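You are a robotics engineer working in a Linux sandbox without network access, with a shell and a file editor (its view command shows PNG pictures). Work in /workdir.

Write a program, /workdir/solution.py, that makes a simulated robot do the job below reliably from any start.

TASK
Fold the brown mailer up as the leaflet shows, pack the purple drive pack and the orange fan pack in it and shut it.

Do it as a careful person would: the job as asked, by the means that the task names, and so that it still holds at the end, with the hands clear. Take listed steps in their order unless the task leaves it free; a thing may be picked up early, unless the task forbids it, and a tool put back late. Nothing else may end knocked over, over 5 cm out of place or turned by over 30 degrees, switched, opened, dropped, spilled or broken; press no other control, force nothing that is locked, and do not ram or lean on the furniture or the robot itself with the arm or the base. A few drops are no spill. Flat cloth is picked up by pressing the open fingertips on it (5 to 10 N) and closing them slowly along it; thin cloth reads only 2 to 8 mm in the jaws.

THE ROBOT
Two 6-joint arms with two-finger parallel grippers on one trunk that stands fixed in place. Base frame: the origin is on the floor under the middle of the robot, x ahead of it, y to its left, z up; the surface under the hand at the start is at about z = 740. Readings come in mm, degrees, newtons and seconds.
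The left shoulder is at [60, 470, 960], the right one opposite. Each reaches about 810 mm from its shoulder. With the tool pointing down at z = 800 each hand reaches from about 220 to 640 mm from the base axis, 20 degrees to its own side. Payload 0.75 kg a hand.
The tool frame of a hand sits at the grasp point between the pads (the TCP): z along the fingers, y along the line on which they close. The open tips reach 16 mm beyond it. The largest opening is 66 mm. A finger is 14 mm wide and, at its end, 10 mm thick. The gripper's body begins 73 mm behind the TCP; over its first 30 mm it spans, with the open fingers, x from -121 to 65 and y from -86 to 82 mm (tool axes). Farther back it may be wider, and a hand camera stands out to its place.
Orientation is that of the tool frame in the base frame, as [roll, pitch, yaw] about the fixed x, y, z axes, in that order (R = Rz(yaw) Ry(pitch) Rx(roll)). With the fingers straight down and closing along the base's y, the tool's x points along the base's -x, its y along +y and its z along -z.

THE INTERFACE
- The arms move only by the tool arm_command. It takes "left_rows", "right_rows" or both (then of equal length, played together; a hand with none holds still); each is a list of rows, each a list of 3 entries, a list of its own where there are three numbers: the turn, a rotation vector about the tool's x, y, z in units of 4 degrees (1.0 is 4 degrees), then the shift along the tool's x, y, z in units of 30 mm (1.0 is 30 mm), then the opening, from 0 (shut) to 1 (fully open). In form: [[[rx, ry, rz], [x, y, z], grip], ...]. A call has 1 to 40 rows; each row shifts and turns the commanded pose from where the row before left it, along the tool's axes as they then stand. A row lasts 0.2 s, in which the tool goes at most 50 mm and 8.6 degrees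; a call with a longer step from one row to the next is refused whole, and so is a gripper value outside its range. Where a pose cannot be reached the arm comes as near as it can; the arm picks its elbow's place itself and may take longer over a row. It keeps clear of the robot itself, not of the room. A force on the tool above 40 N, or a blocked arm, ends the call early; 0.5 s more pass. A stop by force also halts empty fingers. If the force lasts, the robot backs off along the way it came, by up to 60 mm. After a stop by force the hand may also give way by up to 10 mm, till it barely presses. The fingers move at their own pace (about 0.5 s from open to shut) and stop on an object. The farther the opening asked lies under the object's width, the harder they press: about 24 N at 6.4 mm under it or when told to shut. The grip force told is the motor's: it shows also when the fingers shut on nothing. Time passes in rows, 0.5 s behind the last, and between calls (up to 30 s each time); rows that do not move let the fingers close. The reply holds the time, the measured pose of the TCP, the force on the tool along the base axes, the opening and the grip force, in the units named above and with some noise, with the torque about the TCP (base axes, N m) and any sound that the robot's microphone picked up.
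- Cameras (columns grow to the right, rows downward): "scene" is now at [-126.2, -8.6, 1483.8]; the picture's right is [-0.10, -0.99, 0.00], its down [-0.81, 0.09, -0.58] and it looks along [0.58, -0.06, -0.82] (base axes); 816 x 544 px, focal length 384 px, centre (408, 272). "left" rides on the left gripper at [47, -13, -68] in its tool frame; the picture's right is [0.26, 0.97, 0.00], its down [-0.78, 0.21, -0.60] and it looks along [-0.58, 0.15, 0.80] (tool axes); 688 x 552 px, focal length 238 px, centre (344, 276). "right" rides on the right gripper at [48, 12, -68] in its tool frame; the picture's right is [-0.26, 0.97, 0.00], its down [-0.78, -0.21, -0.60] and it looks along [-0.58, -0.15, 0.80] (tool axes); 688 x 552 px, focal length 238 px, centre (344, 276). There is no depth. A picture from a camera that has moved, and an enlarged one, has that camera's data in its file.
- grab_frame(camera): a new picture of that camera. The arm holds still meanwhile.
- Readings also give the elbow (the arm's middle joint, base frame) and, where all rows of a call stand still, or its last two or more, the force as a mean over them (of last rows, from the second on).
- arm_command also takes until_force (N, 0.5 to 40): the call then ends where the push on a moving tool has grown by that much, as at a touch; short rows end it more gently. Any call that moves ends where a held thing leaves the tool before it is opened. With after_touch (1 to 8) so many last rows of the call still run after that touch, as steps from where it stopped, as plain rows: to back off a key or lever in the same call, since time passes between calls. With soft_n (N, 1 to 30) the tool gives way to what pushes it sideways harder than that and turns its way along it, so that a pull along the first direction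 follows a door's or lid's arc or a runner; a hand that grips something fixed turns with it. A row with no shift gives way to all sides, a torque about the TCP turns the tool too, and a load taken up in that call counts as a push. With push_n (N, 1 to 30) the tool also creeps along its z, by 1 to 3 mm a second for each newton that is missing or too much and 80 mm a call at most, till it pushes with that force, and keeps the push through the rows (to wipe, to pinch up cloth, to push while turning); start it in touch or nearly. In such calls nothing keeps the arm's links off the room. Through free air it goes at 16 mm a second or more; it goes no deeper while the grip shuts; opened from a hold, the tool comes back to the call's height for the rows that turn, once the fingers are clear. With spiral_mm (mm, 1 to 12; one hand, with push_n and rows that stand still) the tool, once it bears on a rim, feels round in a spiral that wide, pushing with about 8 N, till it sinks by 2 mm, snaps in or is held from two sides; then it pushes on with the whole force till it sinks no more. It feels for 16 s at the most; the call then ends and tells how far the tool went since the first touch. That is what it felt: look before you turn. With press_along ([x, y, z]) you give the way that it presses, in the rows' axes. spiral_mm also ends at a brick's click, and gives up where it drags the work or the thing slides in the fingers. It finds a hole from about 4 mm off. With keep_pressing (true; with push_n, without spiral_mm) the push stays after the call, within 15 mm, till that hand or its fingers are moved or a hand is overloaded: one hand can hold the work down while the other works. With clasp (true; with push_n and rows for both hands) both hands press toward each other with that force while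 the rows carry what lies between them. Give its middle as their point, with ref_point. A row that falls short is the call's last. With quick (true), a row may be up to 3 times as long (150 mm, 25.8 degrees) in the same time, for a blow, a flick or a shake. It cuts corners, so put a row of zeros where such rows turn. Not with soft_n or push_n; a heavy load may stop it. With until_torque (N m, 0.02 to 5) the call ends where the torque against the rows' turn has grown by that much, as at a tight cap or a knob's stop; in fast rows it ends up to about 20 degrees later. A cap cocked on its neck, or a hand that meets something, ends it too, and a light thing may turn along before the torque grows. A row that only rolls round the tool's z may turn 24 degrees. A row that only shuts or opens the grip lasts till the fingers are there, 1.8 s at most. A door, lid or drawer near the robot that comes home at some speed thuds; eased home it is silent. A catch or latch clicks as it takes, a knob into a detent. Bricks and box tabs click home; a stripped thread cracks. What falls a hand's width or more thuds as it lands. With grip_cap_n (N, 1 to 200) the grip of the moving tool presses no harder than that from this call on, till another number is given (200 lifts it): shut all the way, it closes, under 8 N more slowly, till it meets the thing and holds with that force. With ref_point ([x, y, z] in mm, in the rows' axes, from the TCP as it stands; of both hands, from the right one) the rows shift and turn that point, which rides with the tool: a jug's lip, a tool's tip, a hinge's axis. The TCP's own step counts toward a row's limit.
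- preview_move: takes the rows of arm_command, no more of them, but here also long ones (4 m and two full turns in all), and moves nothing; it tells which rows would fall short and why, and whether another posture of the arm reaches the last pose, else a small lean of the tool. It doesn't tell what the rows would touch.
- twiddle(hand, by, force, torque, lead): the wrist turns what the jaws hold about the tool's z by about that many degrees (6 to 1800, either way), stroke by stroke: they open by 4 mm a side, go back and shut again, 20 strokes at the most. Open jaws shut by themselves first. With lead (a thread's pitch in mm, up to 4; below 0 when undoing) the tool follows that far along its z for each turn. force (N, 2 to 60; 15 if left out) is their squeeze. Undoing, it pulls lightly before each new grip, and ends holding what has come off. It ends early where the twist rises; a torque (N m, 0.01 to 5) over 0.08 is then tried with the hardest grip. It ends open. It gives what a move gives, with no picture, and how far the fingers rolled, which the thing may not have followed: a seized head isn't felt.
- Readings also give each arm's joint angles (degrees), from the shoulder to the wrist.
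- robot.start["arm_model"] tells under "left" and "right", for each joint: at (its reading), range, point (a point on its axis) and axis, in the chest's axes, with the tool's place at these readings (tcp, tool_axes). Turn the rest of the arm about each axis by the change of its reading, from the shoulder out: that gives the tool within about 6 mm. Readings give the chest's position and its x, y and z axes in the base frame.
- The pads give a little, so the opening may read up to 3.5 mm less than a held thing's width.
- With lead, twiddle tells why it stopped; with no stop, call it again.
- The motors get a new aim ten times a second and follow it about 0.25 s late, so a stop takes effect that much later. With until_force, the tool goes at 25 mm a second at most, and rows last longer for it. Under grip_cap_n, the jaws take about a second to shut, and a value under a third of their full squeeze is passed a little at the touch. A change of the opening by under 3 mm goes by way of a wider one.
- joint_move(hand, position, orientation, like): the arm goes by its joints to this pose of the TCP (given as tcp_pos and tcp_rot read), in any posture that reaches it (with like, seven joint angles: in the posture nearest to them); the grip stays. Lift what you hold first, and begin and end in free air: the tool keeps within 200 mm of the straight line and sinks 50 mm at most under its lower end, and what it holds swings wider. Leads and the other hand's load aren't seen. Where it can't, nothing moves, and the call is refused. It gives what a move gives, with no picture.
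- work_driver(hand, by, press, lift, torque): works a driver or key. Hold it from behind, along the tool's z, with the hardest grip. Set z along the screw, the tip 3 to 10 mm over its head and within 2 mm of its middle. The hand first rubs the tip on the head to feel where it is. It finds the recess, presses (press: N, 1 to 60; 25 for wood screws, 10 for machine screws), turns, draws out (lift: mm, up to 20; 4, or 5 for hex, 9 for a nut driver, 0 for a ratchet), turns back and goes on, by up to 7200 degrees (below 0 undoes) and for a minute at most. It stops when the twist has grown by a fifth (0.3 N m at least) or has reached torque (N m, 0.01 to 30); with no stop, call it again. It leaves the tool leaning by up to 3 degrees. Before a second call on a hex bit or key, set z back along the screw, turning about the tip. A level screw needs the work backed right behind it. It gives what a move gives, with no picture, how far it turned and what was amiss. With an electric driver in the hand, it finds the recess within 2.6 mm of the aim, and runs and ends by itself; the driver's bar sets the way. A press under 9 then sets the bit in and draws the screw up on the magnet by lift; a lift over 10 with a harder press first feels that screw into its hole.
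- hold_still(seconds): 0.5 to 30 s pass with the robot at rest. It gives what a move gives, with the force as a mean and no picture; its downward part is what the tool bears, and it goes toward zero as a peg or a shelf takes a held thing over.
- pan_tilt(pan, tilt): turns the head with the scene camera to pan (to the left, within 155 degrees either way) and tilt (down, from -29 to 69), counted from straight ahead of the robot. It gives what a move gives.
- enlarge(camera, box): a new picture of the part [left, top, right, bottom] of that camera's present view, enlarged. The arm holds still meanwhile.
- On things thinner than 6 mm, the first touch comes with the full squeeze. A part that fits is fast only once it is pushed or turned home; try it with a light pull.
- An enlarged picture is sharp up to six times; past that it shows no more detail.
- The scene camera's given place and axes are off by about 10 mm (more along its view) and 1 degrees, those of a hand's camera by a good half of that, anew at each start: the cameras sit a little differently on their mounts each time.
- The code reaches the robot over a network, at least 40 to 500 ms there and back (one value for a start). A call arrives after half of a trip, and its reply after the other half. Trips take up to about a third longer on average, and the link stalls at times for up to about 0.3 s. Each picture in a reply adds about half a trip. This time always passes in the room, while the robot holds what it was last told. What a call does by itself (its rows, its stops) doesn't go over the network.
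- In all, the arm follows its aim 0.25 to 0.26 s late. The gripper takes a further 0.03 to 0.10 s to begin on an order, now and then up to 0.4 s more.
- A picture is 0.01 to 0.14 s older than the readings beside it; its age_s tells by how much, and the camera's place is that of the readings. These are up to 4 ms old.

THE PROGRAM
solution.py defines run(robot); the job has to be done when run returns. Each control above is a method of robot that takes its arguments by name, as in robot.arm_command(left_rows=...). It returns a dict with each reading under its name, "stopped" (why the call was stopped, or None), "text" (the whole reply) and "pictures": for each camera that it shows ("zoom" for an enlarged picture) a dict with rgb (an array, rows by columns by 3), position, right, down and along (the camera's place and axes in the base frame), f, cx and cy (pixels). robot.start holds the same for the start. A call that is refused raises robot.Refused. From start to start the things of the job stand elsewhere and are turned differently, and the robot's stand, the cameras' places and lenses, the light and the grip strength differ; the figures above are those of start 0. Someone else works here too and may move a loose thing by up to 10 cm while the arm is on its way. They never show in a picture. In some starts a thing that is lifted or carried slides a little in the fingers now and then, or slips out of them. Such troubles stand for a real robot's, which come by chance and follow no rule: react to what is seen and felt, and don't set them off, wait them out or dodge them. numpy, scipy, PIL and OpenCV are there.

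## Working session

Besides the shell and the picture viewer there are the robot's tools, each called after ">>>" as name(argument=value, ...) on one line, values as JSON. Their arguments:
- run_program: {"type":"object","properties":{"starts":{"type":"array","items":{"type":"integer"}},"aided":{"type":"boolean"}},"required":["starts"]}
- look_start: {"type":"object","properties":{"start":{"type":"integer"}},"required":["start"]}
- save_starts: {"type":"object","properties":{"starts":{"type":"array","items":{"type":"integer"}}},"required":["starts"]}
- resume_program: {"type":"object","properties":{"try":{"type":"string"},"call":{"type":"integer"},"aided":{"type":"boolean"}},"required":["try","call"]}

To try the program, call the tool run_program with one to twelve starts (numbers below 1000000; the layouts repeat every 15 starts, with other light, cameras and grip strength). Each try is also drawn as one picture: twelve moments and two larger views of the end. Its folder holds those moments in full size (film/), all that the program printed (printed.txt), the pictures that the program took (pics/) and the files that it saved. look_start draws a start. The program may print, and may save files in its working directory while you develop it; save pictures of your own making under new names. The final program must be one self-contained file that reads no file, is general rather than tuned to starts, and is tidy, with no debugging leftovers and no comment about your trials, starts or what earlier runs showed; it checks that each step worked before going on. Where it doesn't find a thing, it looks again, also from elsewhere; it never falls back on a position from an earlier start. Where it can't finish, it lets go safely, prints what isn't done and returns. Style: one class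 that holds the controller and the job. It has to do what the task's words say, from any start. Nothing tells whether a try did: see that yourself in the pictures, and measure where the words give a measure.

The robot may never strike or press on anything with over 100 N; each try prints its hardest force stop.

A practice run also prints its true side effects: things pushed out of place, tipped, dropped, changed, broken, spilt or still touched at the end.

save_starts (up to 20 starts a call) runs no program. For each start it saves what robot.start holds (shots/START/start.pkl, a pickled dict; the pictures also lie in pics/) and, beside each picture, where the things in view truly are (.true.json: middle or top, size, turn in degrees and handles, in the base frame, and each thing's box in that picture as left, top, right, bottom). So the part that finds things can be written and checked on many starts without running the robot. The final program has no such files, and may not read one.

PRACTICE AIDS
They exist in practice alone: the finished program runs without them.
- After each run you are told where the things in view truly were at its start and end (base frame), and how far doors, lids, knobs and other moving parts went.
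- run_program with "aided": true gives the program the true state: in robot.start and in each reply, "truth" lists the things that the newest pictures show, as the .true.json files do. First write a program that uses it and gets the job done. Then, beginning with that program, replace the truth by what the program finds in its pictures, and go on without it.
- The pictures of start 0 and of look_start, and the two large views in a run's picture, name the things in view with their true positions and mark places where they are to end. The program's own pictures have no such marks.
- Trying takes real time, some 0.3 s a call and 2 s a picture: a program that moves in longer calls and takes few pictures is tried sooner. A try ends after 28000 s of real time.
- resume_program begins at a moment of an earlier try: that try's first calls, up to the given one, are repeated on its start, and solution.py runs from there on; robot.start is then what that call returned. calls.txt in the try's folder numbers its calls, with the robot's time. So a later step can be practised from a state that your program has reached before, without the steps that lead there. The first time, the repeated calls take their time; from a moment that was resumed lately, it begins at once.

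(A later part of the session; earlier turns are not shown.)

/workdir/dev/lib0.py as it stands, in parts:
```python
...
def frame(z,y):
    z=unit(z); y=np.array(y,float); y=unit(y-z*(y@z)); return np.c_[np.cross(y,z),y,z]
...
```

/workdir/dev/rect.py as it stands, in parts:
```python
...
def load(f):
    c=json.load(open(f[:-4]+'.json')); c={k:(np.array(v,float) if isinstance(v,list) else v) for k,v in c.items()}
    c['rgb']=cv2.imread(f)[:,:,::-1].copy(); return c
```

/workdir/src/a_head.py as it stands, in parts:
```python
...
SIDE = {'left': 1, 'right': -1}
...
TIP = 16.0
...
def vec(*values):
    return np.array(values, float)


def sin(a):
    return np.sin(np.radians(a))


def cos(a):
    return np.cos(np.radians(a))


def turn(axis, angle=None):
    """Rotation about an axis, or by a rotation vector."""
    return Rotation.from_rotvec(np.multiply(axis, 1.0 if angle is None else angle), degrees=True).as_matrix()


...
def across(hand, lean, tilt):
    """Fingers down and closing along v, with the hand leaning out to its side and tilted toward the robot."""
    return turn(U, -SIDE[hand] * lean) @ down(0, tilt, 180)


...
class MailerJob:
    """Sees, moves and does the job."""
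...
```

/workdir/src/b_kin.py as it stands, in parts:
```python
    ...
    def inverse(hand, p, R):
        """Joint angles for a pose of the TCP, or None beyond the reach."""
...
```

```bash
cd /workdir; cat src/i_shut.py src/j_work.py src/z_run.py; cat dev/harness.py dev/mk2.sh dev/brief.sh dev/ed.py; cat /tmp/job.py; cat dev/layouts.txt
```

```text
    # ---------------------------------------------------------------- shutting

    def crease_tuck(self, hand):
        """Pinches the tuck from the side and bends it as far as it must go to enter, so that it keeps a spring."""
        s = SIDE[hand]

        def pose(lid, tuck, grip=0, v=63):
            R, t = self.panel('tuck', {'lid': lid, 'tuck': tuck})
            return R @ vec(238, v * s, 1) + t, R @ down(-90 * s, 90, 90 * s), grip

        self.hold(OTHER[hand])
        self.travel(hand, *pose(self.angle('lid'), self.angle('tuck'), v=150)[:2], 36, over=150)
        self.look(hand)
        lid, tuck = self.angle('lid'), self.angle('tuck')
        self.go(hand, pose(lid, tuck, 36, 110), pose(lid, tuck, 30), pace=12)
        self.pinch(hand)
        raised, rest = min(lid, -5), min(lid, 25)
        self.go(hand, *[pose(*folds) for folds in np.linspace((lid, tuck), (raised, 120), 11)], pace=6)
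        self.call('hold_still', seconds=10)
        self.go(hand, *[pose(*folds) for folds in np.linspace((raised, 120), (rest, 68), 5)], pace=6)
        self.squeeze(hand, 30)
        self.go(hand, pose(rest, 68, 30, 150))
        self.expect({'lid': rest, 'tuck': 68}, (3 + (lid - raised) / 5, 8))

    def fold_wing(self, hand):
        """One finger sweeps the wing round while the other gets behind the lid; then they crimp it between them."""
        s, gap = SIDE[hand], 18 if 60 < self.angle(hand + ' wing') < 84 else 22

        def pose(v, depth, opening):
            R, t = self.panel('lid', {})
            return R @ vec(160, v * s, 1 + depth - opening / 2) + t, R @ down(-90 * s, 90, -90 * s), opening

        self.hold(OTHER[hand])
        self.travel(hand, *pose(165, -28, 0), over=130)
        self.look(hand)
        self.go(hand, pose(165, -28, 0), pose(124, -28, 0), pace=12)
        self.go(hand, pose(124, -10, 0), pose(121, 6, 10), pose(114, 18, 26), pose(103, 27, 38), pose(90, 30, 42),
                pose(74, 29, 42), pose(58, 27, 38), pose(42, 27, 36), pose(42, gap - 1, gap), pace=5)
        self.call('hold_still', seconds=10)
        self.go(hand, pose(42, 58, JAWS), pace=4)
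        self.go(hand, pose(125, 58, JAWS), pace=12)
        self.expect({hand + ' wing': 93})

    def lid_angle(self):
        """How far the lid has come down from upright."""
        return self.angle('back') + self.angle('lid') - 90

    def lower_lid(self, hand):
        """Hooks the lid from behind and draws it down till its wings are between the side walls."""
        s, lid = SIDE[hand], self.lid_angle()

        def pose(lid, off=0):
            R, t = self.panel('lid', {'back': 90, 'lid': lid})
            return R @ vec(186, 10 * s, 0) + t + (10 + off) * U, down(-90 * s, 36), 0

        self.hold(OTHER[hand])
        p, R, _ = pose(lid, 28)
        self.travel(hand, p + 30 * Z, R, 0, over=190)
        self.go(hand, (p,), pose(lid + 10, 10), pace=10)
        self.go(hand, *[pose(a) for a in np.linspace(max(lid + 10, 10), 64, 7)], pace=5)
        self.call('hold_still', seconds=10)
        self.go(hand, pose(50), pose(36), pose(20, 20), pace=10)
        self.expect({'back': 90, 'lid': 36, 'tuck': self.angle('tuck')}, (3, 8, 5))

    def over_corner(self, hand, lid, tuck, ahead, behind, off=(0, 0)):
        """The pose with one fingertip on the tuck and one on the lid, so far from the crease between them."""
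        s, folds = SIDE[hand], {'back': 91, 'lid': lid, 'tuck': tuck}
        a, b = (R @ vec(199.1 + along, -15 * s, -gap) + t for (R, t), along, gap in
                ((self.panel('tuck', folds), ahead, off[0]), (self.panel('lid', folds), -behind, off[1])))
        tilt = np.degrees(np.arctan2(b[2] - a[2], b[0] - a[0]))
        return (a + b) / 2 + 3 * Z, turn(V, -tilt) @ down(-90 * s, 25), min(np.linalg.norm(a - b), JAWS)

    def tuck_in(self, hand):
        """Bends the tuck between the fingers, leads its edge in behind the front wall and presses the lid home."""
        self.hold(OTHER[hand])
        lid, tuck = self.lid_angle() - 1, self.angle('tuck')
        p, R, opening = self.over_corner(hand, lid, tuck, 36, 10, (8, 12))
        self.travel(hand, p + 20 * Z, R, opening, over=160)
        self.go(hand, (p,), self.over_corner(hand, lid + 2, tuck + 4, 36, 12, (0, 8)), pace=8)
        for step in ((42, 86, 36, 16, (0, 8)), (44, 101, 36, 20, (0, 8)), (47, 115, 36, 24, (0, 4)), (53, 115, 35, 25), (59, 113, 31, 25),
                     (64, 109, 26, 25), (68, 104, 21, 25), (71, 100, 18, 25, (10, 0)), (78, 95, 10, 25, (22, 0)), (86, 90, 4, 25, (28, 0)),
                     (92, 90, 4, 25, (28, 0))):
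            self.go(hand, self.over_corner(hand, *step), pace=3)
        self.go(hand, self.over_corner(hand, 92, 90, 4, 25, (28, 0)) + (-5 * Z,), least=3)
        self.call('hold_still', seconds=20)
        self.go(hand, (None, None, None, 0 * Z), (self.aimed(hand)[0] + 50 * Z,), pace=6)
        self.expect({'back': 88, 'lid': 90, 'tuck': 90}, 4)
        self.park(hand)
        self.free_holder()

    # ---------------------------------------------------------------- the job

    def attempt(self, step, hand, *arguments):
        """Does a step once, and leaves the head camera a free view whether it worked or not."""
        try:
            step(hand, *arguments)
            self.park(hand)
        except Failed:
            self.let_go()
            return False
        return True

    def fold(self, goals, step, hand, *arguments):
        """Repeats a step until the head camera shows each of its folds within its range."""
        for self.effort in range(4):
            if not self.workable(self.x, 12) and not any(map(self.stowed, PACKS)):
                self.free_holder()
                self.lay_out()
            done = self.attempt(step, hand, *arguments)
            self.gauge(*goals)
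            if done and all(low <= self.angle(name) <= high for name, (low, high) in goals.items()):
                return
        raise Failed(', '.join(f'the {name} fold stands at {self.angle(name):.0f} degrees' for name in goals))

    def hands(self):
        """The hand on whose side the mailer lies, and the other one."""
        return HANDS if self.x[1] > 0 else HANDS[::-1]

    def get_ready(self):
        self.survey()
        self.lay_out()

    def raise_walls(self):
        self.fold({'front': (74, 105)}, self.raise_front, self.hands()[1])
        self.fold({'back': (72, 105), 'lid': (-45, 10)}, self.raise_back, self.hands()[0])

    def fold_ears(self):
        for hand in HANDS[::-1]:
            for wall in ('back', 'front'):
                self.fold({f'{hand} {wall} ear': (68, 120)}, self.fold_ear, hand, wall)

    def fold_sides(self):
        for hand in HANDS:
            self.fold({hand + ' outer': (84, 96)}, self.fold_side, hand)
        self.free_holder()
        self.gauge()

    def put_packs_in(self):
        for name in PACKS:
            self.pack(name)

    def fold_flaps(self):
        near, far = self.hands()
        self.fold({'tuck': (55, 100)}, self.crease_tuck, far)
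        self.fold({far + ' wing': (84, 110)}, self.fold_wing, far)
        self.fold({near + ' wing': (84, 110)}, self.fold_wing, near)

    def shut(self):
        hand = OTHER[self.holder] if self.holder else self.hands()[0]
        for _ in range(9):
            if self.angle('tuck') < 55 or self.lid_angle() > 48:
                self.attempt(self.crease_tuck, hand)
            elif self.lid_angle() < 22:
                self.attempt(self.lower_lid, hand)
            else:
                self.attempt(self.tuck_in, hand)
            self.gauge('lid', 'tuck')
            if self.holder is None and self.lid_angle() > 80:
                return
        raise Failed('the lid does not stay shut')

    def work(self):
        stages = {'laying out the blank': self.get_ready, 'raising the front and back walls': self.raise_walls,
                  'folding in the ears': self.fold_ears, 'latching the side walls': self.fold_sides,
                  'packing': self.put_packs_in, 'folding the wings and the tuck': self.fold_flaps, 'shutting the lid': self.shut}
        for k, stage in enumerate(stages.values()):
            try:
                stage()
            except Failed as failure:
                self.let_go()
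                self.put_back()
                print(f'Not done: {"; ".join(list(stages)[k:])}. Stopped because {failure}.')
                return
        print('The mailer is folded, packed and shut.')


def run(robot):
    MailerJob(robot).work()


# ======================================================================== dev harness
import pickle, copy, base64, traceback, time
np.set_printoptions(precision=1, suppress=True, linewidth=160)
LOG = open('log.txt', 'w')
def log(*a): print(*a, file=LOG, flush=True)
SHORT = {'front wall': 'front', 'back wall': 'back', 'lid': 'lid', 'tuck flap': 'tuck'}
for sn in HANDS:
    for n, k in (('front ear', 'front ear'), ('back ear', 'back ear'), ('outer wall', 'outer'), ('wall top', 'top'), ('inner wall', 'inner'), ('lid wing', 'wing')): SHORT[sn + ' ' + n] = sn + ' ' + k
def abbr(n): return {'front': 'F', 'back': 'B'}.get(n, n if ' ' not in n else n[0].upper() + ''.join(w[0] for w in n.split()[1:]))
def _failed(self, *a): Exception.__init__(self, *a); log('   !! Failed:', Dev.n, *a)
Failed.__init__ = _failed
class Dev(MailerJob):
    shown = {}; n = 0; CK = {}; verbose = True; T = {}; last = None; nv = 0; VIEWS = []; A = {}
    def call(self, name, **a):
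        Dev.n += 1; r = super().call(name, **a)
        for l in r['text'].split('\n'):
            if any(w in l for w in ('sound', 'heard', 'short', 'click', 'thud')): log('   !!', Dev.n, l[:150])
        if r['stopped']: log('   !! stop', Dev.n, r['stopped'][:150])
        for t in r.get('truth', []):
            o = Dev.T.get(t['name'])
            if o and 'centre' in t and 'now' not in t and 'pack' in t['name'] and not any(self.held.values()) and np.linalg.norm(np.subtract(o['centre'], t['centre'])) > 4: log('   !! moved', Dev.n, t['name'], o['centre'], t['centre'])
            Dev.T[t['name']] = t
        return r
    def truth(self):
        o = []; A = {}
        for t in self.reading.get('truth', []):
            if t['name'] == 'brown mailer':
                o.append(f"base{np.round((vec(*t['centre']) - self.frame()[0]) @ self.frame()[1]).astype(int)} {(t['yaw'] + 90 - self.x[2] + 180) % 360 - 180:.0f}" + (f" tilt{t['tilt']}" if t['tilt'] else ''))
            elif 'now' in t and t['name'][13:] in SHORT: A[SHORT[t['name'][13:]]] = t['now']
        self.A = {**self.A, **A}
        return ' '.join(o + [f'{abbr(n)}={A[n]:.0f}' for n in self.names if n in A and abs(A[n] - Dev.shown.get(n, 0)) > 1.9 and not Dev.shown.update({n: A[n]})])
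    def tell(self, hs=()):
        o = f'#{Dev.n}'
        for h in hs:
            p = self.aimed(h)[0]
            o += f" {h[0]}{np.round(p).astype(int)} e{self.tip(h) - p} F{np.round(vec(*self.reading[h + '_contact_force']) @ self.frame()[1]).astype(int)} w{self.reading[h + '_gripper_width']:.1f}"
        t = self.truth()
        if hs or t != Dev.last: log(o, '|', t if t != Dev.last else '')
        Dev.last = t
    def play(self, tracks):
        try: super().play(tracks)
        finally:
            if self.verbose and not getattr(self, 'quiet', 0): self.tell(tracks)
    def squeeze(self, h, *a, **k):
        super().squeeze(h, *a, **k)
        if self.verbose: self.tell([h])
    def travel(self, *a, **k):
        self.quiet = getattr(self, 'quiet', 0) + 1
        try: super().travel(*a, **k)
        finally: self.quiet -= 1
    def clearance(self, *a):
        c = super().clearance(*a)
        if c < 8 and c < getattr(self, 'minc', 99) - 1: self.minc = c; log('   clearance', round(c, 1), 'at', Dev.n)
        return c
    def support(self, *a):
        self.sup = super().support(*a); return self.sup
    def keep(self, view, **k):
        cv2.imwrite(f'v{Dev.nv:03d}.jpg', view['rgb'][:, :, ::-1], [1, 97])
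        Dev.VIEWS.append(dict({k: v for k, v in view.items() if k not in ('rgb', 'layers')}, white=dict(self.white), i=Dev.nv, x=self.x.copy(), A=dict(self.A), mounts=self.mounts, aim=dict(self.aim), grip=dict(self.grip), **k))
        pickle.dump(Dev.VIEWS, open('views.pkl', 'wb')); Dev.nv += 1
    def fit(self, view, least=.5):
        x0, P0 = self.x.copy(), self.P.copy(); self.sup = np.zeros((2, 1)); ok = super().fit(view, least); f, n = self.sup.sum(1)
        t = self.truth(); Dev.last = t
        est = ' '.join(f'{abbr(n)}={self.angle(n):.0f}' for n in self.names[1:] if abs(self.angle(n) - self.A.get(n, 0)) > 4)
        log(f"#{Dev.n} v{Dev.nv} {view['camera']} {f / (n + 4):.2f}/{n:.0f}{'' if ok else ' NOFIT'} pose{self.x[:3]} d{self.x[:3] - x0[:3]} | {t}", '| EST ' + est if est else '')
        self.keep(view, x0=x0, P0=P0)
        return ok
    def scan(self, view, name):
        a = self.angle(name); r = super().scan(view, name)
        if r: log(f'   scan {name} {a:.0f} -> {self.angle(name):.0f}')
        return r
    def pack_truth(self, name):
        return next((t for n, t in Dev.T.items() if n.startswith(name) and 'centre' in t), None)
    def spot(self, view, name):
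        r = super().spot(view, name); t = self.pack_truth(name)
        log(f"#{Dev.n} v{Dev.nv} spot {view['camera']} {name} {r}", f"err {r[:2] - t['centre'][:2]} {(r[2] - t['yaw'] + 45) % 90 - 45:.1f} box{self.in_box(vec(*t['centre'][:2]))} z{t['centre'][2] - TABLE} tilt{t['tilt']}" if t and r is not None else '')
        self.keep(view, x0=self.x.copy(), P0=self.P.copy())
        return r
    def see_hold(self, hand):
        h0 = self.seat.copy(); super().see_hold(hand); t = self.pack_truth(self.held[hand])
        p, R = self.forward(hand, self.joints(hand) + self.error(hand))[:2]
        log(f'#{Dev.n} see_hold {h0} -> {self.seat}', f"true {(vec(*t['centre']) - p) @ R} tilt{t['tilt']}" if t else '')
    def plan_drag(self):
        r = super().plan_drag(); log('   plan', self.x[:3], r[len(r) // 2], r[-1], 'edge', self.edge); return r
    def attempt(self, step, *a):
        self.mark('_'.join([step.__name__, *a])); return super().attempt(step, *a)
    def pack(self, name): self.mark('pack_' + name); super().pack(name)
    def lay_out(self): self.mark('lay_out'); super().lay_out()
    def zoom(self, p=(20, 0, 30), r=150):
        o, M = self.frame(); self.picture('scene', o + M @ vec(*p), r); self.tell()
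    def see(self, h): self.picture(h); self.tell()
    def wait(self, t): self.call('hold_still', seconds=t); self.tell()
    def cheat(self):
        self.truth()
        for n, a in self.A.items(): self.doubt(self.index(n), 1, a)
    def mark(self, name):
        d = {k: v for k, v in self.__dict__.items() if k in ('x', 'P', 'sent', 'aim', 'load', 'grip', 'white', 'trim', 'held', 'slack', 'mounts', 'A', 'packs', 'whole_scene', 'edge', 'holder', 'clicks', 'things', 'beyond', 'seat')}
        if 'whole_scene' in d: d['whole_scene'] = {k: (v if k != 'rgb' else v.shape) for k, v in d['whole_scene'].items() if k not in ('layers', 'hues')}
        d['reading'] = {k: v for k, v in self.reading.items() if k not in ('pictures', 'arm_model', 'truth', 'text')}
        while name in Dev.CK: name += '+'
        Dev.CK[name] = (Dev.n, copy.deepcopy(d)); pickle.dump(Dev.CK, open('ck.pkl', 'wb')); log(f'== {name} call {Dev.n} t={self.reading["time"]:.0f}')
def run(robot):
    if 'RESUME' in globals():
        import zlib
        j = Dev.__new__(Dev); j.robot = robot; j.random = np.random.default_rng(0); j.holder = None; j.clicks = j.effort = 0; j.build_model()
        sig = lambda r: np.r_[r['left_tcp_pos'], r['right_tcp_pos'], r['time']]
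        Dev.n, d = pickle.loads(zlib.decompress(base64.b64decode(RESUME)))
        j.__dict__.update(d); j.reading.update(robot.start)
        j.whole_scene['rgb'] = np.zeros(j.whole_scene['rgb'], 'u1')
    else: j = Dev(robot)
    try: job(j); j.mark('end')
    except Failed as e: log('FAILED', e); print('FAILED', e); j.zoom()
    except Exception: log(traceback.format_exc()); print('CRASH')
# mk2.sh [RUNDIR MARK] < job   -> dev solution.py
cd /workdir; cat src/[a-y]*.py dev/harness.py > solution.py; cat >> solution.py
if [ -n "$1" ]; then python3 -c "
import pickle,base64,sys,glob,zlib
d=sorted(glob.glob('runs/$1*'))[-1]; c=pickle.load(open(d+'/ck.pkl','rb'))['$2']; print('resume',d,'call',c[0],file=sys.stderr)
print('RESUME=',repr(base64.b64encode(zlib.compress(pickle.dumps(c))).decode()))" >> solution.py; fi
python3 -c "import ast;ast.parse(open('solution.py').read())"
# brief.sh RUN : key lines of all starts of a run
for d in /workdir/runs/$1_start*; do echo "#### $(basename $d): $(grep '^==' $d/log.txt | sed 's/== //; s/ call.*//; s/fold_//; s/raise_//; s/left/L/; s/right/R/' | tr '\n' ' ')"; grep -E "!!|Traceback|Error|FAILED|scan" $d/log.txt | grep -v "heard: click" | cut -c1-${W:-140} | head -${T:-12}; done
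def sub(f,a,b):
    f='/workdir/'+f; s=open(f).read(); assert s.count(a)==1,(f,a,s.count(a)); open(f,'w').write(s.replace(a,b))
def block(f,a,b,new):
    f='/workdir/'+f; s=open(f).read(); i=s.index(a); j=s.index(b,i+1) if b else len(s); open(f,'w').write(s[:i]+new+s[j:])

def job(j): j.work()
398.0,115.0,30.0
330.0,-18.0,14.0
334.0,105.0,-10.0
366.0,-50.0,-3.0
321.0,50.0,31.0
344.0,103.0,-23.0
340.0,0.0,-16.0
402.0,-7.0,-34.0
330.0,-57.0,-2.0
379.0,54.0,-22.0
392.0,6.0,-6.0
353.0,-73.0,28.0
324.0,5.0,10.0
289.0,-82.0,-14.0
291.0,47.0,-36.0
```

```bash
cd /workdir; cat dev/reach.py; bash dev/mk2.sh < /tmp/job.py; time python3 dev/reach.py 342,90,4 342,90,-4 407,90,4 407,-50,-4 342,-50,4 375,20,0
```

```text
"""reach.py x,y,yaw ...: joint / platform / hand margins of solution.py's job per step (fast, never fails on limits)"""
src=open('/workdir/dev/dry.py').read(); exec(src[:src.index('for P in')])
import multiprocessing as mp
def solve(s,h,p,R):
    o,M=s.frame(); q=s.inverse(h,o+M@(p-TIP*R[:,2]),M@R)
    f=sys._getframe(1).f_code.co_name
    if f not in('move','travel'): return MailerJob.solve(s,h,p,R)
    return q
def where():
    f=sys._getframe(); L=[]
    while f:
        if f.f_code.co_filename=='solution.py' and f.f_code.co_name not in('play','move','go','travel','steps','set_down','pry','squeeze'): L.append(f'{f.f_code.co_name}:{f.f_lineno}')
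        f=f.f_back
    return L[0]
def play(s,tracks):
    w=where(); s.stage=w.split(':')[0]; w=w.split(':')[1]
    for h,t in tracks.items():
        for q,g,F in t[::-2]:
            p,R=s.forward(h,q)[:2]; X=s.body_points(h,g)[:6*63]@R.T+p
            s.note(h[0]+' plat',np.maximum(X[:,0]-180,X[:,2]-845).min(),w); s.note(h[0]+' q4',q[4]-6,w)
            m=np.minimum(q-LOW,HIGH-q); s.note(h[0]+f' q{m.argmin()}',m.min()-3,w); s.note(h[0]+' q2',q[2]-15,w)
            s.note('hands',MailerJob.clearance(s,{**s.aim,h:q},{**s.grip,h:g})-8,w)
        s.aim[h],s.grip[h],s.load[h]=t[-1]
Mock.solve=solve; Mock.play=play; Mock.room=lambda s,*a:99
def one(P):
    j=Mock(type("R",(),dict(start=S))); j.worst={}; j.stage=''; j.rows=0; j.x[:3]=P; j.A={}
    for h in HANDS: j.aim[h]=j.inverse(h,vec(330,390*SIDE[h],996),down(0,0))
    try: job(j); e=''
    except RuntimeError as x: e=f'FAILED {x}'
    except Failed as x: e=f'FAILED {x} {[f.name for f in traceback.extract_tb(x.__traceback__)][2:4]}'
    return f'{P} {e} '+'; '.join(f'{k[0]}:{w} {k[1]} {v:.0f}' for k,(v,w) in j.worst.items() if v<-.5)
with mp.Pool(2) as pool:
    for r in pool.imap(one,[tuple(map(int,a.split(','))) for a in sys.argv[1:]]): print(r,flush=True)
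(342, 90, 4)  raise_back:1152 l q5 -3; fold_ear:1203 l plat -1; raise_side:1232 l q4 -2; roll_side:1248 l q5 -9
(342, 90, -4)  fold_ear:1203 r plat -1; roll_side:1248 l q5 -9
(407, 90, 4) FAILED (['stow:1384', 'setting:1355'], 'the right hand cannot set the pack down', '') lift_lid:1112 r q1 -3; let_up:774 r q1 -3; roll_side:1248 l q5 -8
(407, -50, -4)  
(342, -50, 4)  lift_lid:1112 l q4 -2; let_up:774 l q4 -2; fold_ear:1203 l plat -1
(375, 20, 0)  roll_side:1248 l q5 -3
The mailer is folded, packed and shut.
The mailer is folded, packed and shut.
The mailer is folded, packed and shut.
The mailer is folded, packed and shut.
The mailer is folded, packed and shut.
real	0m27.707s
user	0m49.527s
sys	0m3.604s
```

```bash
cd /workdir; cat > /tmp/q.py <<'E'
import pickle,numpy as np
np.set_printoptions(precision=0,suppress=True,linewidth=160)
exec(''.join(open(f'/workdir/src/{f}').read() for f in sorted(__import__('os').listdir('/workdir/src')) if f[0]!='z'))
S=pickle.load(open('/workdir/shots/0/start.pkl','rb'))
j=MailerJob(type('R',(),dict(start=S)))
def ast(hand,v,z,lean,opening,twist):
    s=SIDE[hand]
    return (vec(0, s * (v + opening / 2 * cos(lean)), z - opening / 2 * sin(lean)), turn(Z, s * twist) @ across(hand, lean, 5))
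for P in ((342,90,4),(342,90,-4),(407,90,4),(375,20,0),(407,-50,-4),(342,-50,4)):
    j.x[:3]=P; print(P)
    for st in ((210,85,20,0),(140,105,20,30),(118,85,26,44),(104,57,30,54),(74,62,25,48),(62,57,19,46),(66,42,12,33)):
        o=[]
        cur=0.8*max(st[2]-8,0)+max(st[0]-125,0)*(0.16+max(P[1],0)/700)
        for tw in (0,5,10,15,cur):
            p,R=ast('left',*st,tw); org,M=j.frame(); q=j.inverse('left',org+M@(p-TIP*R[:,2]),M@R); o.append(f'{tw:.0f}:{q[3:]}')
        print('  ',st,*o)
E
python3 /tmp/q.py
```

```text
(342, 90, 4)
   (210, 85, 20, 0) 0:[  32.   30. -180.] 5:[  31.   28. -173.] 10:[  30.   26. -166.] 15:[  27.   24. -158.] 34:[   7.   18. -117.]
   (140, 105, 20, 30) 0:[  26.   31. -164.] 5:[  24.   29. -156.] 10:[  21.   27. -148.] 15:[  17.   26. -139.] 14:[  18.   26. -141.]
   (118, 85, 26, 44) 0:[ 47.  25. 176.] 5:[  46.   22. -179.] 10:[  45.   19. -172.] 15:[  42.   16. -163.] 14:[  42.   16. -164.]
   (104, 57, 30, 54) 0:[ 73.  22. 149.] 5:[ 78.  19. 149.] 10:[ 84.  16. 149.] 15:[ 92.  13. 147.] 18:[ 96.  11. 146.]
   (74, 62, 25, 48) 0:[  46.   21. -178.] 5:[  45.   18. -172.] 10:[  42.   15. -163.] 15:[  36.   12. -152.] 14:[  38.   13. -156.]
   (62, 57, 19, 46) 0:[  24.   24. -154.] 5:[  21.   22. -145.] 10:[  16.   20. -135.] 15:[  11.   19. -125.] 9:[  17.   21. -138.]
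   (66, 42, 12, 33) 0:[   8.   28. -137.] 5:[   6.   28. -130.] 10:[   3.   27. -122.] 15:[   1.   27. -114.] 3:[   7.   28. -133.]
(342, 90, -4)
   (210, 85, 20, 0) 0:[ 32.  36. 171.] 5:[ 31.  34. 176.] 10:[  31.   31. -178.] 15:[  30.   29. -172.] 34:[  19.   22. -140.]
   (140, 105, 20, 30) 0:[  28.   36. -176.] 5:[  26.   34. -169.] 10:[  25.   32. -163.] 15:[  23.   30. -155.] 14:[  23.   30. -157.]
   (118, 85, 26, 44) 0:[ 44.  32. 168.] 5:[ 45.  28. 173.] 10:[ 45.  25. 178.] 15:[  44.   22. -176.] 14:[  44.   23. -177.]
   (104, 57, 30, 54) 0:[ 62.  29. 150.] 5:[ 66.  25. 151.] 10:[ 70.  22. 152.] 15:[ 75.  19. 153.] 18:[ 77.  17. 154.]
   (74, 62, 25, 48) 0:[ 45.  27. 173.] 5:[ 45.  24. 179.] 10:[  44.   21. -176.] 15:[  43.   18. -168.] 14:[  43.   19. -171.]
   (62, 57, 19, 46) 0:[  27.   28. -167.] 5:[  25.   26. -159.] 10:[  23.   24. -152.] 15:[  19.   22. -143.] 9:[  23.   24. -154.]
   (66, 42, 12, 33) 0:[  12.   31. -150.] 5:[  10.   30. -143.] 10:[   8.   29. -136.] 15:[   5.   29. -128.] 3:[  11.   30. -146.]
(407, 90, 4)
   (210, 85, 20, 0) 0:[ 30.  35. 179.] 5:[  29.   33. -175.] 10:[  28.   31. -168.] 15:[  26.   28. -161.] 34:[  12.   22. -127.]
   (140, 105, 20, 30) 0:[  25.   37. -167.] 5:[  23.   34. -161.] 10:[  21.   32. -154.] 15:[  19.   31. -146.] 14:[  19.   31. -148.]
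   (118, 85, 26, 44) 0:[ 41.  31. 177.] 5:[  41.   28. -177.] 10:[  40.   25. -171.] 15:[  37.   22. -164.] 14:[  38.   22. -165.]
   (104, 57, 30, 54) 0:[ 58.  27. 159.] 5:[ 61.  24. 162.] 10:[ 64.  21. 165.] 15:[ 66.  17. 167.] 18:[ 68.  15. 169.]
   (74, 62, 25, 48) 0:[  39.   27. -176.] 5:[  38.   25. -170.] 10:[  36.   22. -163.] 15:[  33.   19. -154.] 14:[  34.   20. -157.]
   (62, 57, 19, 46) 0:[  23.   30. -158.] 5:[  20.   28. -150.] 10:[  17.   27. -142.] 15:[  14.   25. -134.] 9:[  18.   27. -144.]
   (66, 42, 12, 33) 0:[  10.   34. -144.] 5:[   8.   34. -137.] 10:[   5.   33. -130.] 15:[   3.   33. -123.] 3:[   8.   34. -140.]
(375, 20, 0)
   (210, 85, 20, 0) 0:[  27.   34. -171.] 5:[  26.   32. -165.] 10:[  24.   29. -157.] 15:[  21.   28. -150.] 26:[  13.   25. -130.]
   (140, 105, 20, 30) 0:[  22.   36. -158.] 5:[  20.   34. -151.] 10:[  17.   33. -144.] 15:[  14.   31. -135.] 12:[  16.   32. -140.]
   (118, 85, 26, 44) 0:[  37.   30. -173.] 5:[  36.   27. -166.] 10:[  34.   24. -159.] 15:[  30.   21. -150.] 14:[  30.   22. -151.]
   (104, 57, 30, 54) 0:[ 55.  25. 169.] 5:[ 57.  22. 173.] 10:[ 58.  18. 177.] 15:[  57.   15. -177.] 18:[  56.   13. -174.]
   (74, 62, 25, 48) 0:[  34.   27. -165.] 5:[  32.   25. -158.] 10:[  28.   22. -150.] 15:[  23.   20. -140.] 14:[  25.   21. -142.]
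   (62, 57, 19, 46) 0:[  18.   32. -148.] 5:[  16.   30. -141.] 10:[  13.   29. -133.] 15:[   9.   28. -124.] 9:[  13.   29. -135.]
   (66, 42, 12, 33) 0:[   7.   38. -137.] 5:[   5.   37. -130.] 10:[   3.   37. -123.] 15:[   1.   36. -116.] 3:[   6.   37. -133.]
(407, -50, -4)
   (210, 85, 20, 0) 0:[  23.   41. -165.] 5:[  21.   38. -158.] 10:[  19.   37. -152.] 15:[  17.   35. -144.] 23:[  12.   32. -131.]
   (140, 105, 20, 30) 0:[  19.   44. -155.] 5:[  17.   42. -148.] 10:[  15.   41. -141.] 15:[  12.   39. -134.] 12:[  14.   40. -138.]
   (118, 85, 26, 44) 0:[  30.   38. -164.] 5:[  28.   35. -158.] 10:[  26.   32. -151.] 15:[  22.   30. -143.] 14:[  23.   30. -144.]
   (104, 57, 30, 54) 0:[  41.   33. -175.] 5:[  41.   29. -170.] 10:[  39.   26. -164.] 15:[  36.   22. -156.] 18:[  34.   21. -151.]
   (74, 62, 25, 48) 0:[  26.   37. -157.] 5:[  24.   34. -150.] 10:[  21.   32. -143.] 15:[  17.   30. -134.] 14:[  19.   31. -137.]
   (62, 57, 19, 46) 0:[  15.   43. -146.] 5:[  13.   41. -139.] 10:[  11.   40. -132.] 15:[   8.   39. -124.] 9:[  11.   40. -133.]
   (66, 42, 12, 33) 0:[   6.   50. -138.] 5:[   5.   49. -131.] 10:[   3.   48. -125.] 15:[   2.   48. -119.] 3:[   5.   49. -134.]
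(342, -50, 4)
   (210, 85, 20, 0) 0:[  20.   28. -147.] 5:[  16.   27. -138.] 10:[  12.   25. -129.] 15:[   8.   25. -119.] 23:[  -1.   24. -102.]
   (140, 105, 20, 30) 0:[  14.   33. -135.] 5:[  10.   32. -127.] 10:[   7.   31. -118.] 15:[   3.   31. -109.] 12:[   5.   31. -115.]
   (118, 85, 26, 44) 0:[  28.   24. -148.] 5:[  23.   22. -139.] 10:[  17.   20. -127.] 15:[   9.   19. -114.] 14:[  10.   19. -116.]
   (104, 57, 30, 54) 0:[  49.   18. -169.] 5:[  45.   14. -161.] 10:[  38.   11. -148.] 15:[  25.    9. -130.] 18:[  15.    8. -117.]
   (74, 62, 25, 48) 0:[  22.   24. -140.] 5:[  17.   23. -130.] 10:[  10.   21. -118.] 15:[   3.   21. -106.] 14:[   5.   21. -110.]
   (62, 57, 19, 46) 0:[  10.   33. -127.] 5:[   6.   32. -118.] 10:[   2.   31. -110.] 15:[  -1.   31. -101.] 9:[   3.   32. -112.]
   (66, 42, 12, 33) 0:[   2.   41. -120.] 5:[   0.   41. -113.] 10:[  -2.   41. -106.] 15:[ -4.  41. -99.] 3:[   1.   41. -115.]
```

```bash
cd /workdir; ls -d /tmp/src_bak*; ls runs | tail -12; grep -n -A6 "def roll_side" /tmp/src_bak6/h_fold.py; for s in 6 13 14; do echo "### $s"; awk '/== fold_side_left call/,/== pack_orange/' runs/050_start$s/log.txt | cut -c1-150 | head -48; done
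```

```text
/tmp/src_bak5
/tmp/src_bak6
044_start10
045_start10
046_start10
047_start10
048_start10
049_start0
049_start13
049_start6
050_start0
050_start13
050_start14
050_start6
130:    def roll_side(self, hand):
131-        """The inner finger rolls the side wall over the ears, while the outer finger backs it."""
132-        self.steps(hand, (115, 88, 20, 40), (92, 88, 20, 66), (76, 80, 20, 66), (66, 68, 20, 62),
133-                   (62, 57, 19, 46), (66, 42, 12, 33), (76, 31, 5, 22))
134-        self.steps(hand, (72, 22, 2, 28), (74, 18, 0, 26), (84, 18, 0, 20), pace=3)
135-
136-    def seat_tab(self, hand):
### 6
== fold_side_left call 254 t=751
#257 v67 left 0.88/41 pose[374.6  24.1  -7.1] d[ 0.6  0.3 -0.1] | base[-10   1   1] 0 
#258 l[  0 228   5] e[ 1.7 -0.2 -0.4] F[0 0 0] w0.0 | 
#259 l[  0 228   4] e[-0.1  0.5 -0.3] F[1 1 7] w0.0 | 
#260 l[  0 222   4] e[-0.3 -1.1 -0.5] F[-2  7  3] w0.0 | 
#261 l[  0 195  42] e[1.7 0.7 2.3] F[0 2 1] w0.0 | base[-10   1   1] -1 Lt=20 Li=36
#262 l[  0 170  62] e[ 0.1 -0.6  0.6] F[0 0 0] w0.0 | base[-10   1   1] -1 Lo=10 Li=54
#263 l[  0 145  79] e[ 0.6 -0.9  0.7] F[ 3 -1  0] w0.0 | base[-10   1   1] -1 Lo=29
#264 l[  0 115  88] e[ 0.1 -0.7  0.5] F[1 0 1] w0.0 | base[-10   1   1] 0 Lo=49
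#265 l[  0 100  88] e[ 0.7 -0.2  0.6] F[0 0 0] w0.0 | base[-10   1   1] -1 Lo=58
#266 l[  0 140  95] e[1.2 0.1 1.1] F[1 0 0] w0.0 | base[-10   1   1] -1 Lo=46 Lt=12 Li=38
#267 l[  0 210  85] e[-0.1 -0.6  0.4] F[ 0  0 -1] w0.0 | base[-10   1   1] -1 Lo=25 Lt=9 Li=30
#268 l[  0 210  25] e[ 0.4  0.3 -0.3] F[-1  0 -1] w0.0 | base[-10   1   1] -1
#269 l[  0 175  28] e[ 0.3  0.  -0. ] F[0 1 0] w0.0 | base[-10   1   1] 0 Lo=31
#270 l[  0 150  38] e[-0.5  0.5 -0. ] F[0 2 0] w0.0 | base[-10   1   1] 0 Lo=43 Lt=12 Li=39
#271 l[  0 128  45] e[0.9 0.8 0.1] F[1 1 0] w0.0 | base[-10   1   1] 0 Lo=63 Lt=9 Li=30
#272 l[  0 112  48] e[0.9 1.  0.4] F[1 1 0] w0.0 | base[-11   1   1] 0 Lfe=88 Lo=80
#273 l[  0 110  60] e[0.7 0.6 0.2] F[ 0  1 -2] w0.0 | base[-11   1   1] 0 Lo=84
#274 l[  0 106  71] e[-0.2 -0.3  0.9] F[0 0 0] w0.0 | base[-11   1   1] 0
#275 l[ 0 99 71] e[1.  0.6 0.9] F[ 0 -1 -1] w0.0 | base[-10   1   1] 0 Lo=86 Li=33
#276 l[ 0 96 66] e[ 1.5 -1.2  3.2] F[ 1 -1  2] w0.0 | base[-10   1   1] 0 Lt=16 Li=46
#277 l[ 0 95 62] e[ 1.3 -1.4  2.7] F[0 1 0] w0.0 | base[-10   1   1] 0 Lt=22 Li=62
#278 l[ 0 95 61] e[ 0.7  1.6 -1.8] F[1 2 6] w0.0 | base[-11   1   1] 0 Lo=80 Lt=78 Li=31
#279 l[ 0 92 58] e[ 0.8 -2.6 -0. ] F[ 4 -1 18] w0.0 | base[-11   1   1] 0 Lfe=110 Lo=87 Lt=97 Li=-1
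#280 l[ 0 92 58] e[ 0.7 -0.9 -0.1] F[ 3 -2 20] w0.0 | base[-11   1   1] 0 Lfe=105
#282 l[ 0 92 58] e[0.2 1.  0.1] F[1 0 3] w0.0 | base[-11   1   1] 0 Lfe=89 Lbe=94 Lo=83 Lt=89 Li=17
#283 l[  0 105  85] e[1.4 1.4 0.6] F[ 2 -1  1] w0.0 | base[-11   1   1] 0 Lfe=84 Lo=52 Lt=59 Li=20
#284 l[  0 154 100] e[0.6 2.  0.8] F[-1  1  0] w30.0 | base[-11   1   1] 0 Lo=48 Lt=57
#285 l[  0 134  81] e[-0.9  0.8  0. ] F[0 0 0] w39.5 | base[-11   1   1] 0
#286 l[  0 123  77] e[ 1.5  1.6 -0.1] F[0 0 1] w66.1 | base[-11   1   1] 0 Lo=51 Lt=62 Li=23
#287 l[  0 107  69] e[ 0.1  1.3 -0.1] F[0 0 0] w66.1 | base[-11   1   1] 0 Lo=58 Lt=67 Li=26
#288 l[ 0 95 57] e[ 0.6  2.  -0.2] F[-1  2  0] w62.1 | base[-11   1   1] 0 Lo=60 Lt=75 Li=30
#289 l[ 0 84 50] e[1.3 0.9 0.8] F[0 0 0] w46.1 | base[-11   1   1] 0 Lfe=88 Lo=77
#290 l[ 0 82 39] e[2.6 0.8 1.7] F[ 2 -2  2] w33.6 | base[-11   1   1] 0 Lo=86 Li=50
#291 l[ 0 87 30] e[1.3 0.4 1.5] F[-1  1 -1] w21.8 | base[-11   1   1] 0 Lo=90 Lt=100 Li=52
#292 l[ 0 86 22] e[ 1.2 -0.2  1.4] F[ 1 -2  1] w27.7 | base[-11   1   1] 0 Lbe=90
#293 l[ 0 87 18] e[ 2.  -0.5  1. ] F[ 3 -3  0] w25.8 | base[-11   1   1] 0 Li=58
#294 l[ 0 94 18] e[ 0.6 -4.5  2. ] F[ 1 -4 -1] w20.3 | base[-11   1   1] 0 Li=64
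#295 l[ 0 94 18] e[ 2.  -0.8  2.2] F[ 0 -1  2] w5.8 | base[-10   1   1] -1 Lt=72 Li=108
#296 l[ 0 94 18] e[ 2.  -0.7  2.3] F[-1  0  0] w6.2 | base[-10   1   1] -1
   !! 297 heard: click
#297 l[ 0 94 12] e[ 0.7 -0.3  0.2] F[ 4 -4 13] w6.1 | base[-10   2   1] -1 Lt=92 Li=88
#298 l[ 0 94 12] e[ 0.4 -0.4  0.1] F[ 0 -2  2] w6.2 | base[-10   2   1] -1
#299 l[ 0 94 12] e[ 0.6 -0.   0. ] F[ 0 -1  0] w22.0 | base[-11   2   1] -1
#300 l[  0  94 100] e[ 1.9  0.1 -0.2] F[ 3 -3  0] w22.0 | 
#303 v68 scene 0.87/375 pose[374.1  24.6  -7.5] d[-0.6  0.5 -0.3] | base[-10   1   1] 0 
== fold_side_right call 303 t=872
#304 r[ 68 -68 108] e[-2.1  0.4 -2. ] F[0 1 0] w1.6 | base[-8  3  3] -1 tilt1 lid=-21
### 13
== fold_side_left call 302 t=879
#305 v85 left 0.83/34 pose[357.  -18.3  -2. ] d[0.1 0.5 0.2] | base[1 0 1] -0 
#306 l[  0 228   5] e[ 0.6  1.  -0.9] F[-1  3  1] w0.0 | 
#307 l[  0 228   4] e[ 0.1 -1.4  0.5] F[-3  2  8] w0.0 | 
#308 l[  0 222   4] e[ 0.6 -1.5  0.6] F[-2  8  4] w0.0 | 
#309 l[  0 195  42] e[1.4 0.4 0.6] F[ 0  3 -1] w0.0 | base[ 1 -1  1] -0 Lt=11 Li=44
#310 l[  0 170  62] e[-0.7 -2.1 -1. ] F[ 2  0 -1] w0.0 | base[ 1 -1  1] -0 Lo=9 Li=64
#311 l[  0 145  79] e[ 0.8 -2.8 -0.6] F[ 2 -1 -1] w0.0 | base[ 1 -1  1] -0 Lo=27 Li=69
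#312 l[  0 115  88] e[-0.5 -1.  -0.7] F[-1  2  0] w0.0 | base[ 1 -1  1] -0 Lo=47
#313 l[  0 100  88] e[ 0.3 -3.   0.2] F[ 1 -2  0] w0.0 | base[ 1 -1  1] -0 Lo=58
#314 l[  0 140  95] e[ 1.1 -1.4 -2.5] F[1 0 0] w0.0 | base[ 1 -1  1] -0 Lo=41 Lt=6 Li=56
#315 l[  0 210  85] e[-0.5 -2.8 -0.8] F[0 0 0] w0.0 | base[ 1 -1  1] -0 Lo=25 Lt=1 Li=38
#316 l[  0 210  25] e[ 1.1 -1.5  0.7] F[-1  1  0] w0.0 | base[ 1 -1  1] -0
#317 l[  0 175  28] e[ 0.7 -2.3  0.4] F[1 0 0] w0.0 | base[ 1 -1  1] -0 Lo=32 Li=41
#318 l[  0 150  38] e[ 0.   0.  -0.1] F[-3  3  0] w0.0 | base[1 0 1] -0 Lo=43 Lt=4 Li=50
#319 l[  0 128  45] e[ 0.3 -0.9 -1.2] F[0 1 0] w0.0 | base[1 0 1] -0 Lo=64 Li=39
#320 l[  0 112  48] e[ 0.5 -0.6 -0. ] F[-1  2 -1] w0.0 | base[1 0 1] -0 Lo=82 Lt=2
#321 l[  0 110  60] e[-0.9  0.4 -0.2] F[-3  3 -1] w0.0 | base[1 0 1] -0 Lo=84
#322 l[  0 106  71] e[-0.2 -1.1  0.7] F[-3  3 -1] w0.0 | base[1 0 1] -0
#323 l[ 0 99 71] e[ 0.6 -1.   0.8] F[-1  2  0] w0.0 | base[1 0 1] -0 Lo=88 Li=45
#324 l[ 0 96 66] e[ 0.7 -2.3  2.3] F[ 1 -1  2] w0.0 | base[1 0 1] -0 Lt=8 Li=63
#325 l[ 0 95 62] e[ 0.6 -1.3  3. ] F[-1  0  1] w0.0 | base[1 0 1] -0 Lt=11 Li=79
#326 l[ 0 95 61] e[ 0.8 -1.6  2.8] F[ 1 -1 14] w0.0 | base[1 0 1] -0 Lt=17 Li=80
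#327 l[ 0 92 58] e[ 0.8 -3.4  1.5] F[ 3  1 17] w0.0 | base[1 0 1] -0 Lfe=94 Lt=82 Li=34
#328 l[ 0 92 58] e[ 0.6 -1.7  1.2] F[ 4 -4 21] w0.0 | base[1 0 1] -0 Lfe=89 Lt=86 Li=30
#330 l[ 0 92 58] e[-0.1  0.1  1.6] F[-2  2  4] w0.0 | base[0 0 1] -0 Lbe=89 Lo=85 Lt=83
#331 l[  0 105  85] e[ 0.2  0.7 -1. ] F[-1  0 -1] w0.0 | base[0 0 1] -0 Lo=49 Lt=52 Li=40
#332 l[  0 154 100] e[ 1.2 -0.3 -1.6] F[ 3 -2  0] w29.9 | base[0 0 1] -0
#333 l[  0 134  81] e[-0.8 -0.3 -0.6] F[0 0 0] w40.2 | 
#334 l[  0 123  77] e[-0.  -0.2 -0.8] F[1 0 0] w66.0 | 
#335 l[  0 107  69] e[ 0.8 -0.9 -0.7] F[ 1 -1 -1] w66.0 | base[0 0 1] -0 Li=42
#336 l[ 0 95 57] e[0.6 1.2 3.2] F[-3  5  5] w63.3 | base[1 0 1] -0 Lfe=93 Lt=99 Li=15
#337 l[ 0 84 50] e[ 1.7 -6.5 18.3] F[-8  5 16] w45.4 | base[ 2 -2  1] -0 Lfe=98 Lo=78 Li=1
#338 l[ 0 82 39] e[ -0.4 -12.5  25. ] F[-8  4 25] w32.7 | base[ 3 -2  1] -0 Lfe=91 Lbe=92 Lo=90 Lt=101 Li=10
#339 l[ 0 87 30] e[  0.8 -13.6  30.5] F[-10   5  24] w21.9 | base[ 5 -2  1] -1 Lbe=95
#340 l[ 0 86 22] e[  1.  -15.4  37.7] F[-11   7  27] w27.2 | base[ 5 -2  1] -1 Li=20
   !! stop 341 stopped in row 3 (left hand): the force on the tool passed its limit at 40 N (the readings are from after the stop); the commanded pose
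   !! Failed: 341 a hand was stopped (stopped in row 3 (left hand): the force on the tool passed its limit at 40 N (the readings are from after the st
#341 l[ 1 70 60] e[0. 0. 0.] F[ 0 -1  8] w26.3 | base[ 5 -3  1] -1 Lfe=94 Lbe=101 Lt=93
#342 l[ 1 70 60] e[ 1.2 -1.5  2.2] F[ 0 -1  0] w65.9 | base[ 5 -2  1] -1 Lfe=88 Lbe=89 Lo=72 Lt=82 Li=17
#343 l[-1 72 85] e[ 2.6 -2.4  7.1] F[-1  0 -1] w65.9 | base[ 6 -1  1] -1 Lo=51 Lt=57
#344 l[-11  77 164] e[ 2.7 -1.   7.6] F[0 0 0] w65.9 | base[ 6 -1  1] -1
#345 r[ 71 -72 103] e[-1.  -0.7 -1.2] F[ 1  0 -2] w41.5 | base[ 5 -2  1] -1 B=85
#346 r[ 70 -92 108] e[ 2.6 -0.5  3.8] F[ 1  1 -1] w41.5 | base[ 5 -2  1] -1
#347 r[  70 -172  109] e[0.5 0.1 3.9] F[ 1  1 -1] w41.5 | 
#354 v86 scene 0.84/425 pose[360.7 -20.3  -3.3] d[ 3.6 -2.  -1.3] | base[1 0 1] 0 
== fold_side_left+ call 354 t=1010
#357 v87 right 0.68/137 NOFIT pose[360.7 -20.3  -3.3] d[0. 0. 0.] | base[1 0 1] 0 
### 14
== fold_side_left call 282 t=860
#285 v82 left 0.91/60 pose[348.4   8.9  -4.7] d[0.1 0.1 0.1] | base[-2  3  1] 1 
#286 l[  0 228   5] e[ 1.  -0.7 -0.5] F[ 1  0 -1] w0.1 | 
#287 l[  0 228   4] e[-0.1 -0.6 -0. ] F[-2  0  8] w0.1 | 
#288 l[  0 222   4] e[ 1.  -0.6 -0. ] F[-4  8  5] w0.1 | 
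#289 l[  0 195  42] e[ 1.7 -0.   0.9] F[-2  2  0] w0.1 | base[-2  2  1] 1 Lt=12 Li=46
#290 l[  0 170  62] e[ 0.  -1.6  0.9] F[1 1 0] w0.1 | base[-2  2  1] 1 Lo=11 Li=62
#291 l[  0 145  79] e[ 0.4 -1.8  1.4] F[0 1 0] w0.1 | base[-2  2  2] 1 tilt1 Lo=31
#292 l[  0 115  88] e[-0.2 -1.6  0.2] F[1 0 0] w0.1 | base[-2  2  1] 1 Lo=51
#293 l[  0 100  88] e[-0.5 -1.   0.1] F[0 1 0] w0.1 | base[-2  2  1] 1 Lo=60
#294 l[  0 140  95] e[-0.4 -1.7 -1.1] F[ 0 -1  0] w0.1 | base[-2  2  1] 1 Lo=46 Lt=5 Li=48
#295 l[  0 210  85] e[-1.1 -0.5  0.4] F[ 0  0 -1] w0.1 | base[-2  3  1] 1 Lo=27 Lt=1 Li=35
#296 l[  0 210  25] e[-1.1 -0.2 -0.5] F[0 0 0] w0.1 | base[-2  3  1] 1
#297 l[  0 175  28] e[-0.2 -0.6 -0. ] F[-1  2 -1] w0.1 | base[-2  3  1] 1 Lo=33 Li=37
#298 l[  0 150  38] e[-0.1 -1.2  0.2] F[ 1 -1  0] w0.1 | base[-2  3  1] 1 Lo=45 Lt=5 Li=46
#299 l[  0 128  45] e[ 0.5 -2.   0.8] F[0 2 1] w0.1 | base[-2  3  1] 1 Lo=67 Lt=2 Li=35
#300 l[  0 112  48] e[ 0.7 -2.   0.3] F[ 3 -1  0] w0.1 | base[-2  2  1] 1 Lfe=88 Lo=84
#301 l[  0 110  60] e[-0.1 -1.4 -0.1] F[ 2  0 -1] w0.1 | base[-3  2  3] 1 tilt2 Lo=86
#302 l[  0 106  71] e[-0.3 -1.1  1.1] F[-1  1  0] w0.1 | base[-2  3  1] 1
#303 l[ 0 99 71] e[ 1.  -1.9  0.7] F[1 0 0] w0.1 | base[-2  3  1] 1 Lo=89 Li=41
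#304 l[ 0 96 66] e[ 0.4 -2.6  2.9] F[-1  1  1] w0.1 | base[-2  3  1] 1 Lt=7 Li=54
#305 l[ 0 95 62] e[ 0.6 -2.3  2.6] F[1 1 1] w0.1 | base[-2  3  1] 1 Lt=11 Li=73
#306 l[ 0 95 61] e[ 0.5 -0.5 -1.7] F[ 5 -1  8] w0.1 | base[-2  3  1] 1 Lo=83 Lt=79 Li=32
#307 l[ 0 92 58] e[ 0.  -5.7  0.4] F[ 3 -2 19] w0.1 | base[-2  3  1] 1 F=87 Lfe=111 Lo=91 Lt=87 Li=16
#308 l[ 0 92 58] e[ 0.1 -2.1  0.2] F[ 3 -1 20] w0.1 | base[-2  3  1] 1 Lfe=100 Lo=87 Lt=92 Li=10
#310 l[ 0 92 58] e[-0.9  1.3  1.1] F[-1  1  2] w0.1 | base[-3  3  1] 1 Lfe=89 Lbe=89 Lo=83 Lt=83 Li=26
#311 l[  0 105  85] e[-1.1  1.4 -0.9] F[-2  2 -1] w0.1 | base[-3  3  1] 1 Lfe=84 Lo=51 Lt=56
#312 l[  0 154 100] e[ 1.5 -0.1  0.4] F[ 3 -1  0] w30.2 | base[-3  3  1] 1 Li=29
#313 l[  0 134  81] e[ 1.9 -0.4  0.7] F[ 2 -2  0] w40.0 | base[-3  3  1] 1
#314 l[  0 123  77] e[-0.3  0.1  0.3] F[-1  1 -1] w66.4 | 
#315 l[  0 107  69] e[ 1.4 -1.   0.1] F[ 1 -2 -1] w66.4 | base[-3  3  1] 1 Li=32
#316 l[ 0 95 57] e[-0.1  1.2  2. ] F[-3  4  7] w63.6 | base[-3  3  1] 1 Lfe=87 Lt=101 Li=11
#317 l[ 0 84 50] e[ 1.1 -9.  17.7] F[-7  3 17] w45.1 | base[1 1 1] -0 Lfe=92 Lo=83 Lt=97 Li=3
#318 l[ 0 82 39] e[ -0.5 -11.   23.8] F[-10   4  28] w32.8 | base[1 1 1] -0 Lbe=95 Lo=90 Lt=102 Li=11
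#319 l[ 0 87 30] e[  0.8 -12.2  29.4] F[-12   7  29] w22.7 | base[3 0 1] -0 Lbe=97
   !! stop 320 stopped in row 3 (left hand): the force on the tool passed its limit at 40 N (the readings are from after the stop); the commanded pose
   !! Failed: 320 a hand was stopped (stopped in row 3 (left hand): the force on the tool passed its limit at 40 N (the readings are from after the st
#320 l[ 1 73 60] e[0. 0. 0.] F[0 0 8] w26.9 | base[3 0 1] -0 Lt=100
#321 l[ 1 73 60] e[ 1.5 -3.3  2.9] F[0 0 1] w66.2 | base[3 0 1] -0 B=89 lid=-23 Lfe=88 Lbe=93 Lo=75 Lt=88 Li=13
#322 l[-2 75 85] e[ 4.  -4.4  9.1] F[ 0 -1  0] w66.2 | base[2 1 1] -0 Lfe=84 Lo=51 Lt=59
#323 l[-11  83 164] e[ 1.8 -2.8  9.1] F[-1  0 -1] w66.2 | base[2 1 1] -0
#324 r[ 72 -71 106] e[-0.6  1.5  1.1] F[ 1 -1 -2] w41.3 | base[1 1 1] -0 B=84
#325 r[ 72 -91 111] e[0.2 2.3 6.3] F[ 0  0 -1] w41.3 | base[1 1 1] -0
#326 r[  71 -171  111] e[-0.1  2.8  5.7] F[-1  0 -1] w41.3 | 
#333 v83 scene 0.83/429 pose[351.    7.   -5.4] d[ 2.6 -1.9 -0.8] | base[-1  3  1] 0 | EST Li=19
== fold_side_left+ call 333 t=990
#336 v84 right 0.70/129 NOFIT pose[351.    7.   -5.4] d[0. 0. 0.] | base[-1  3  1] 0 | EST Li=19
#337 v85 scene 0.83/428 pose[350.8   6.9  -5.4] d[-0.2 -0.1  0. ] | base[-1  3  1] 0 
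```

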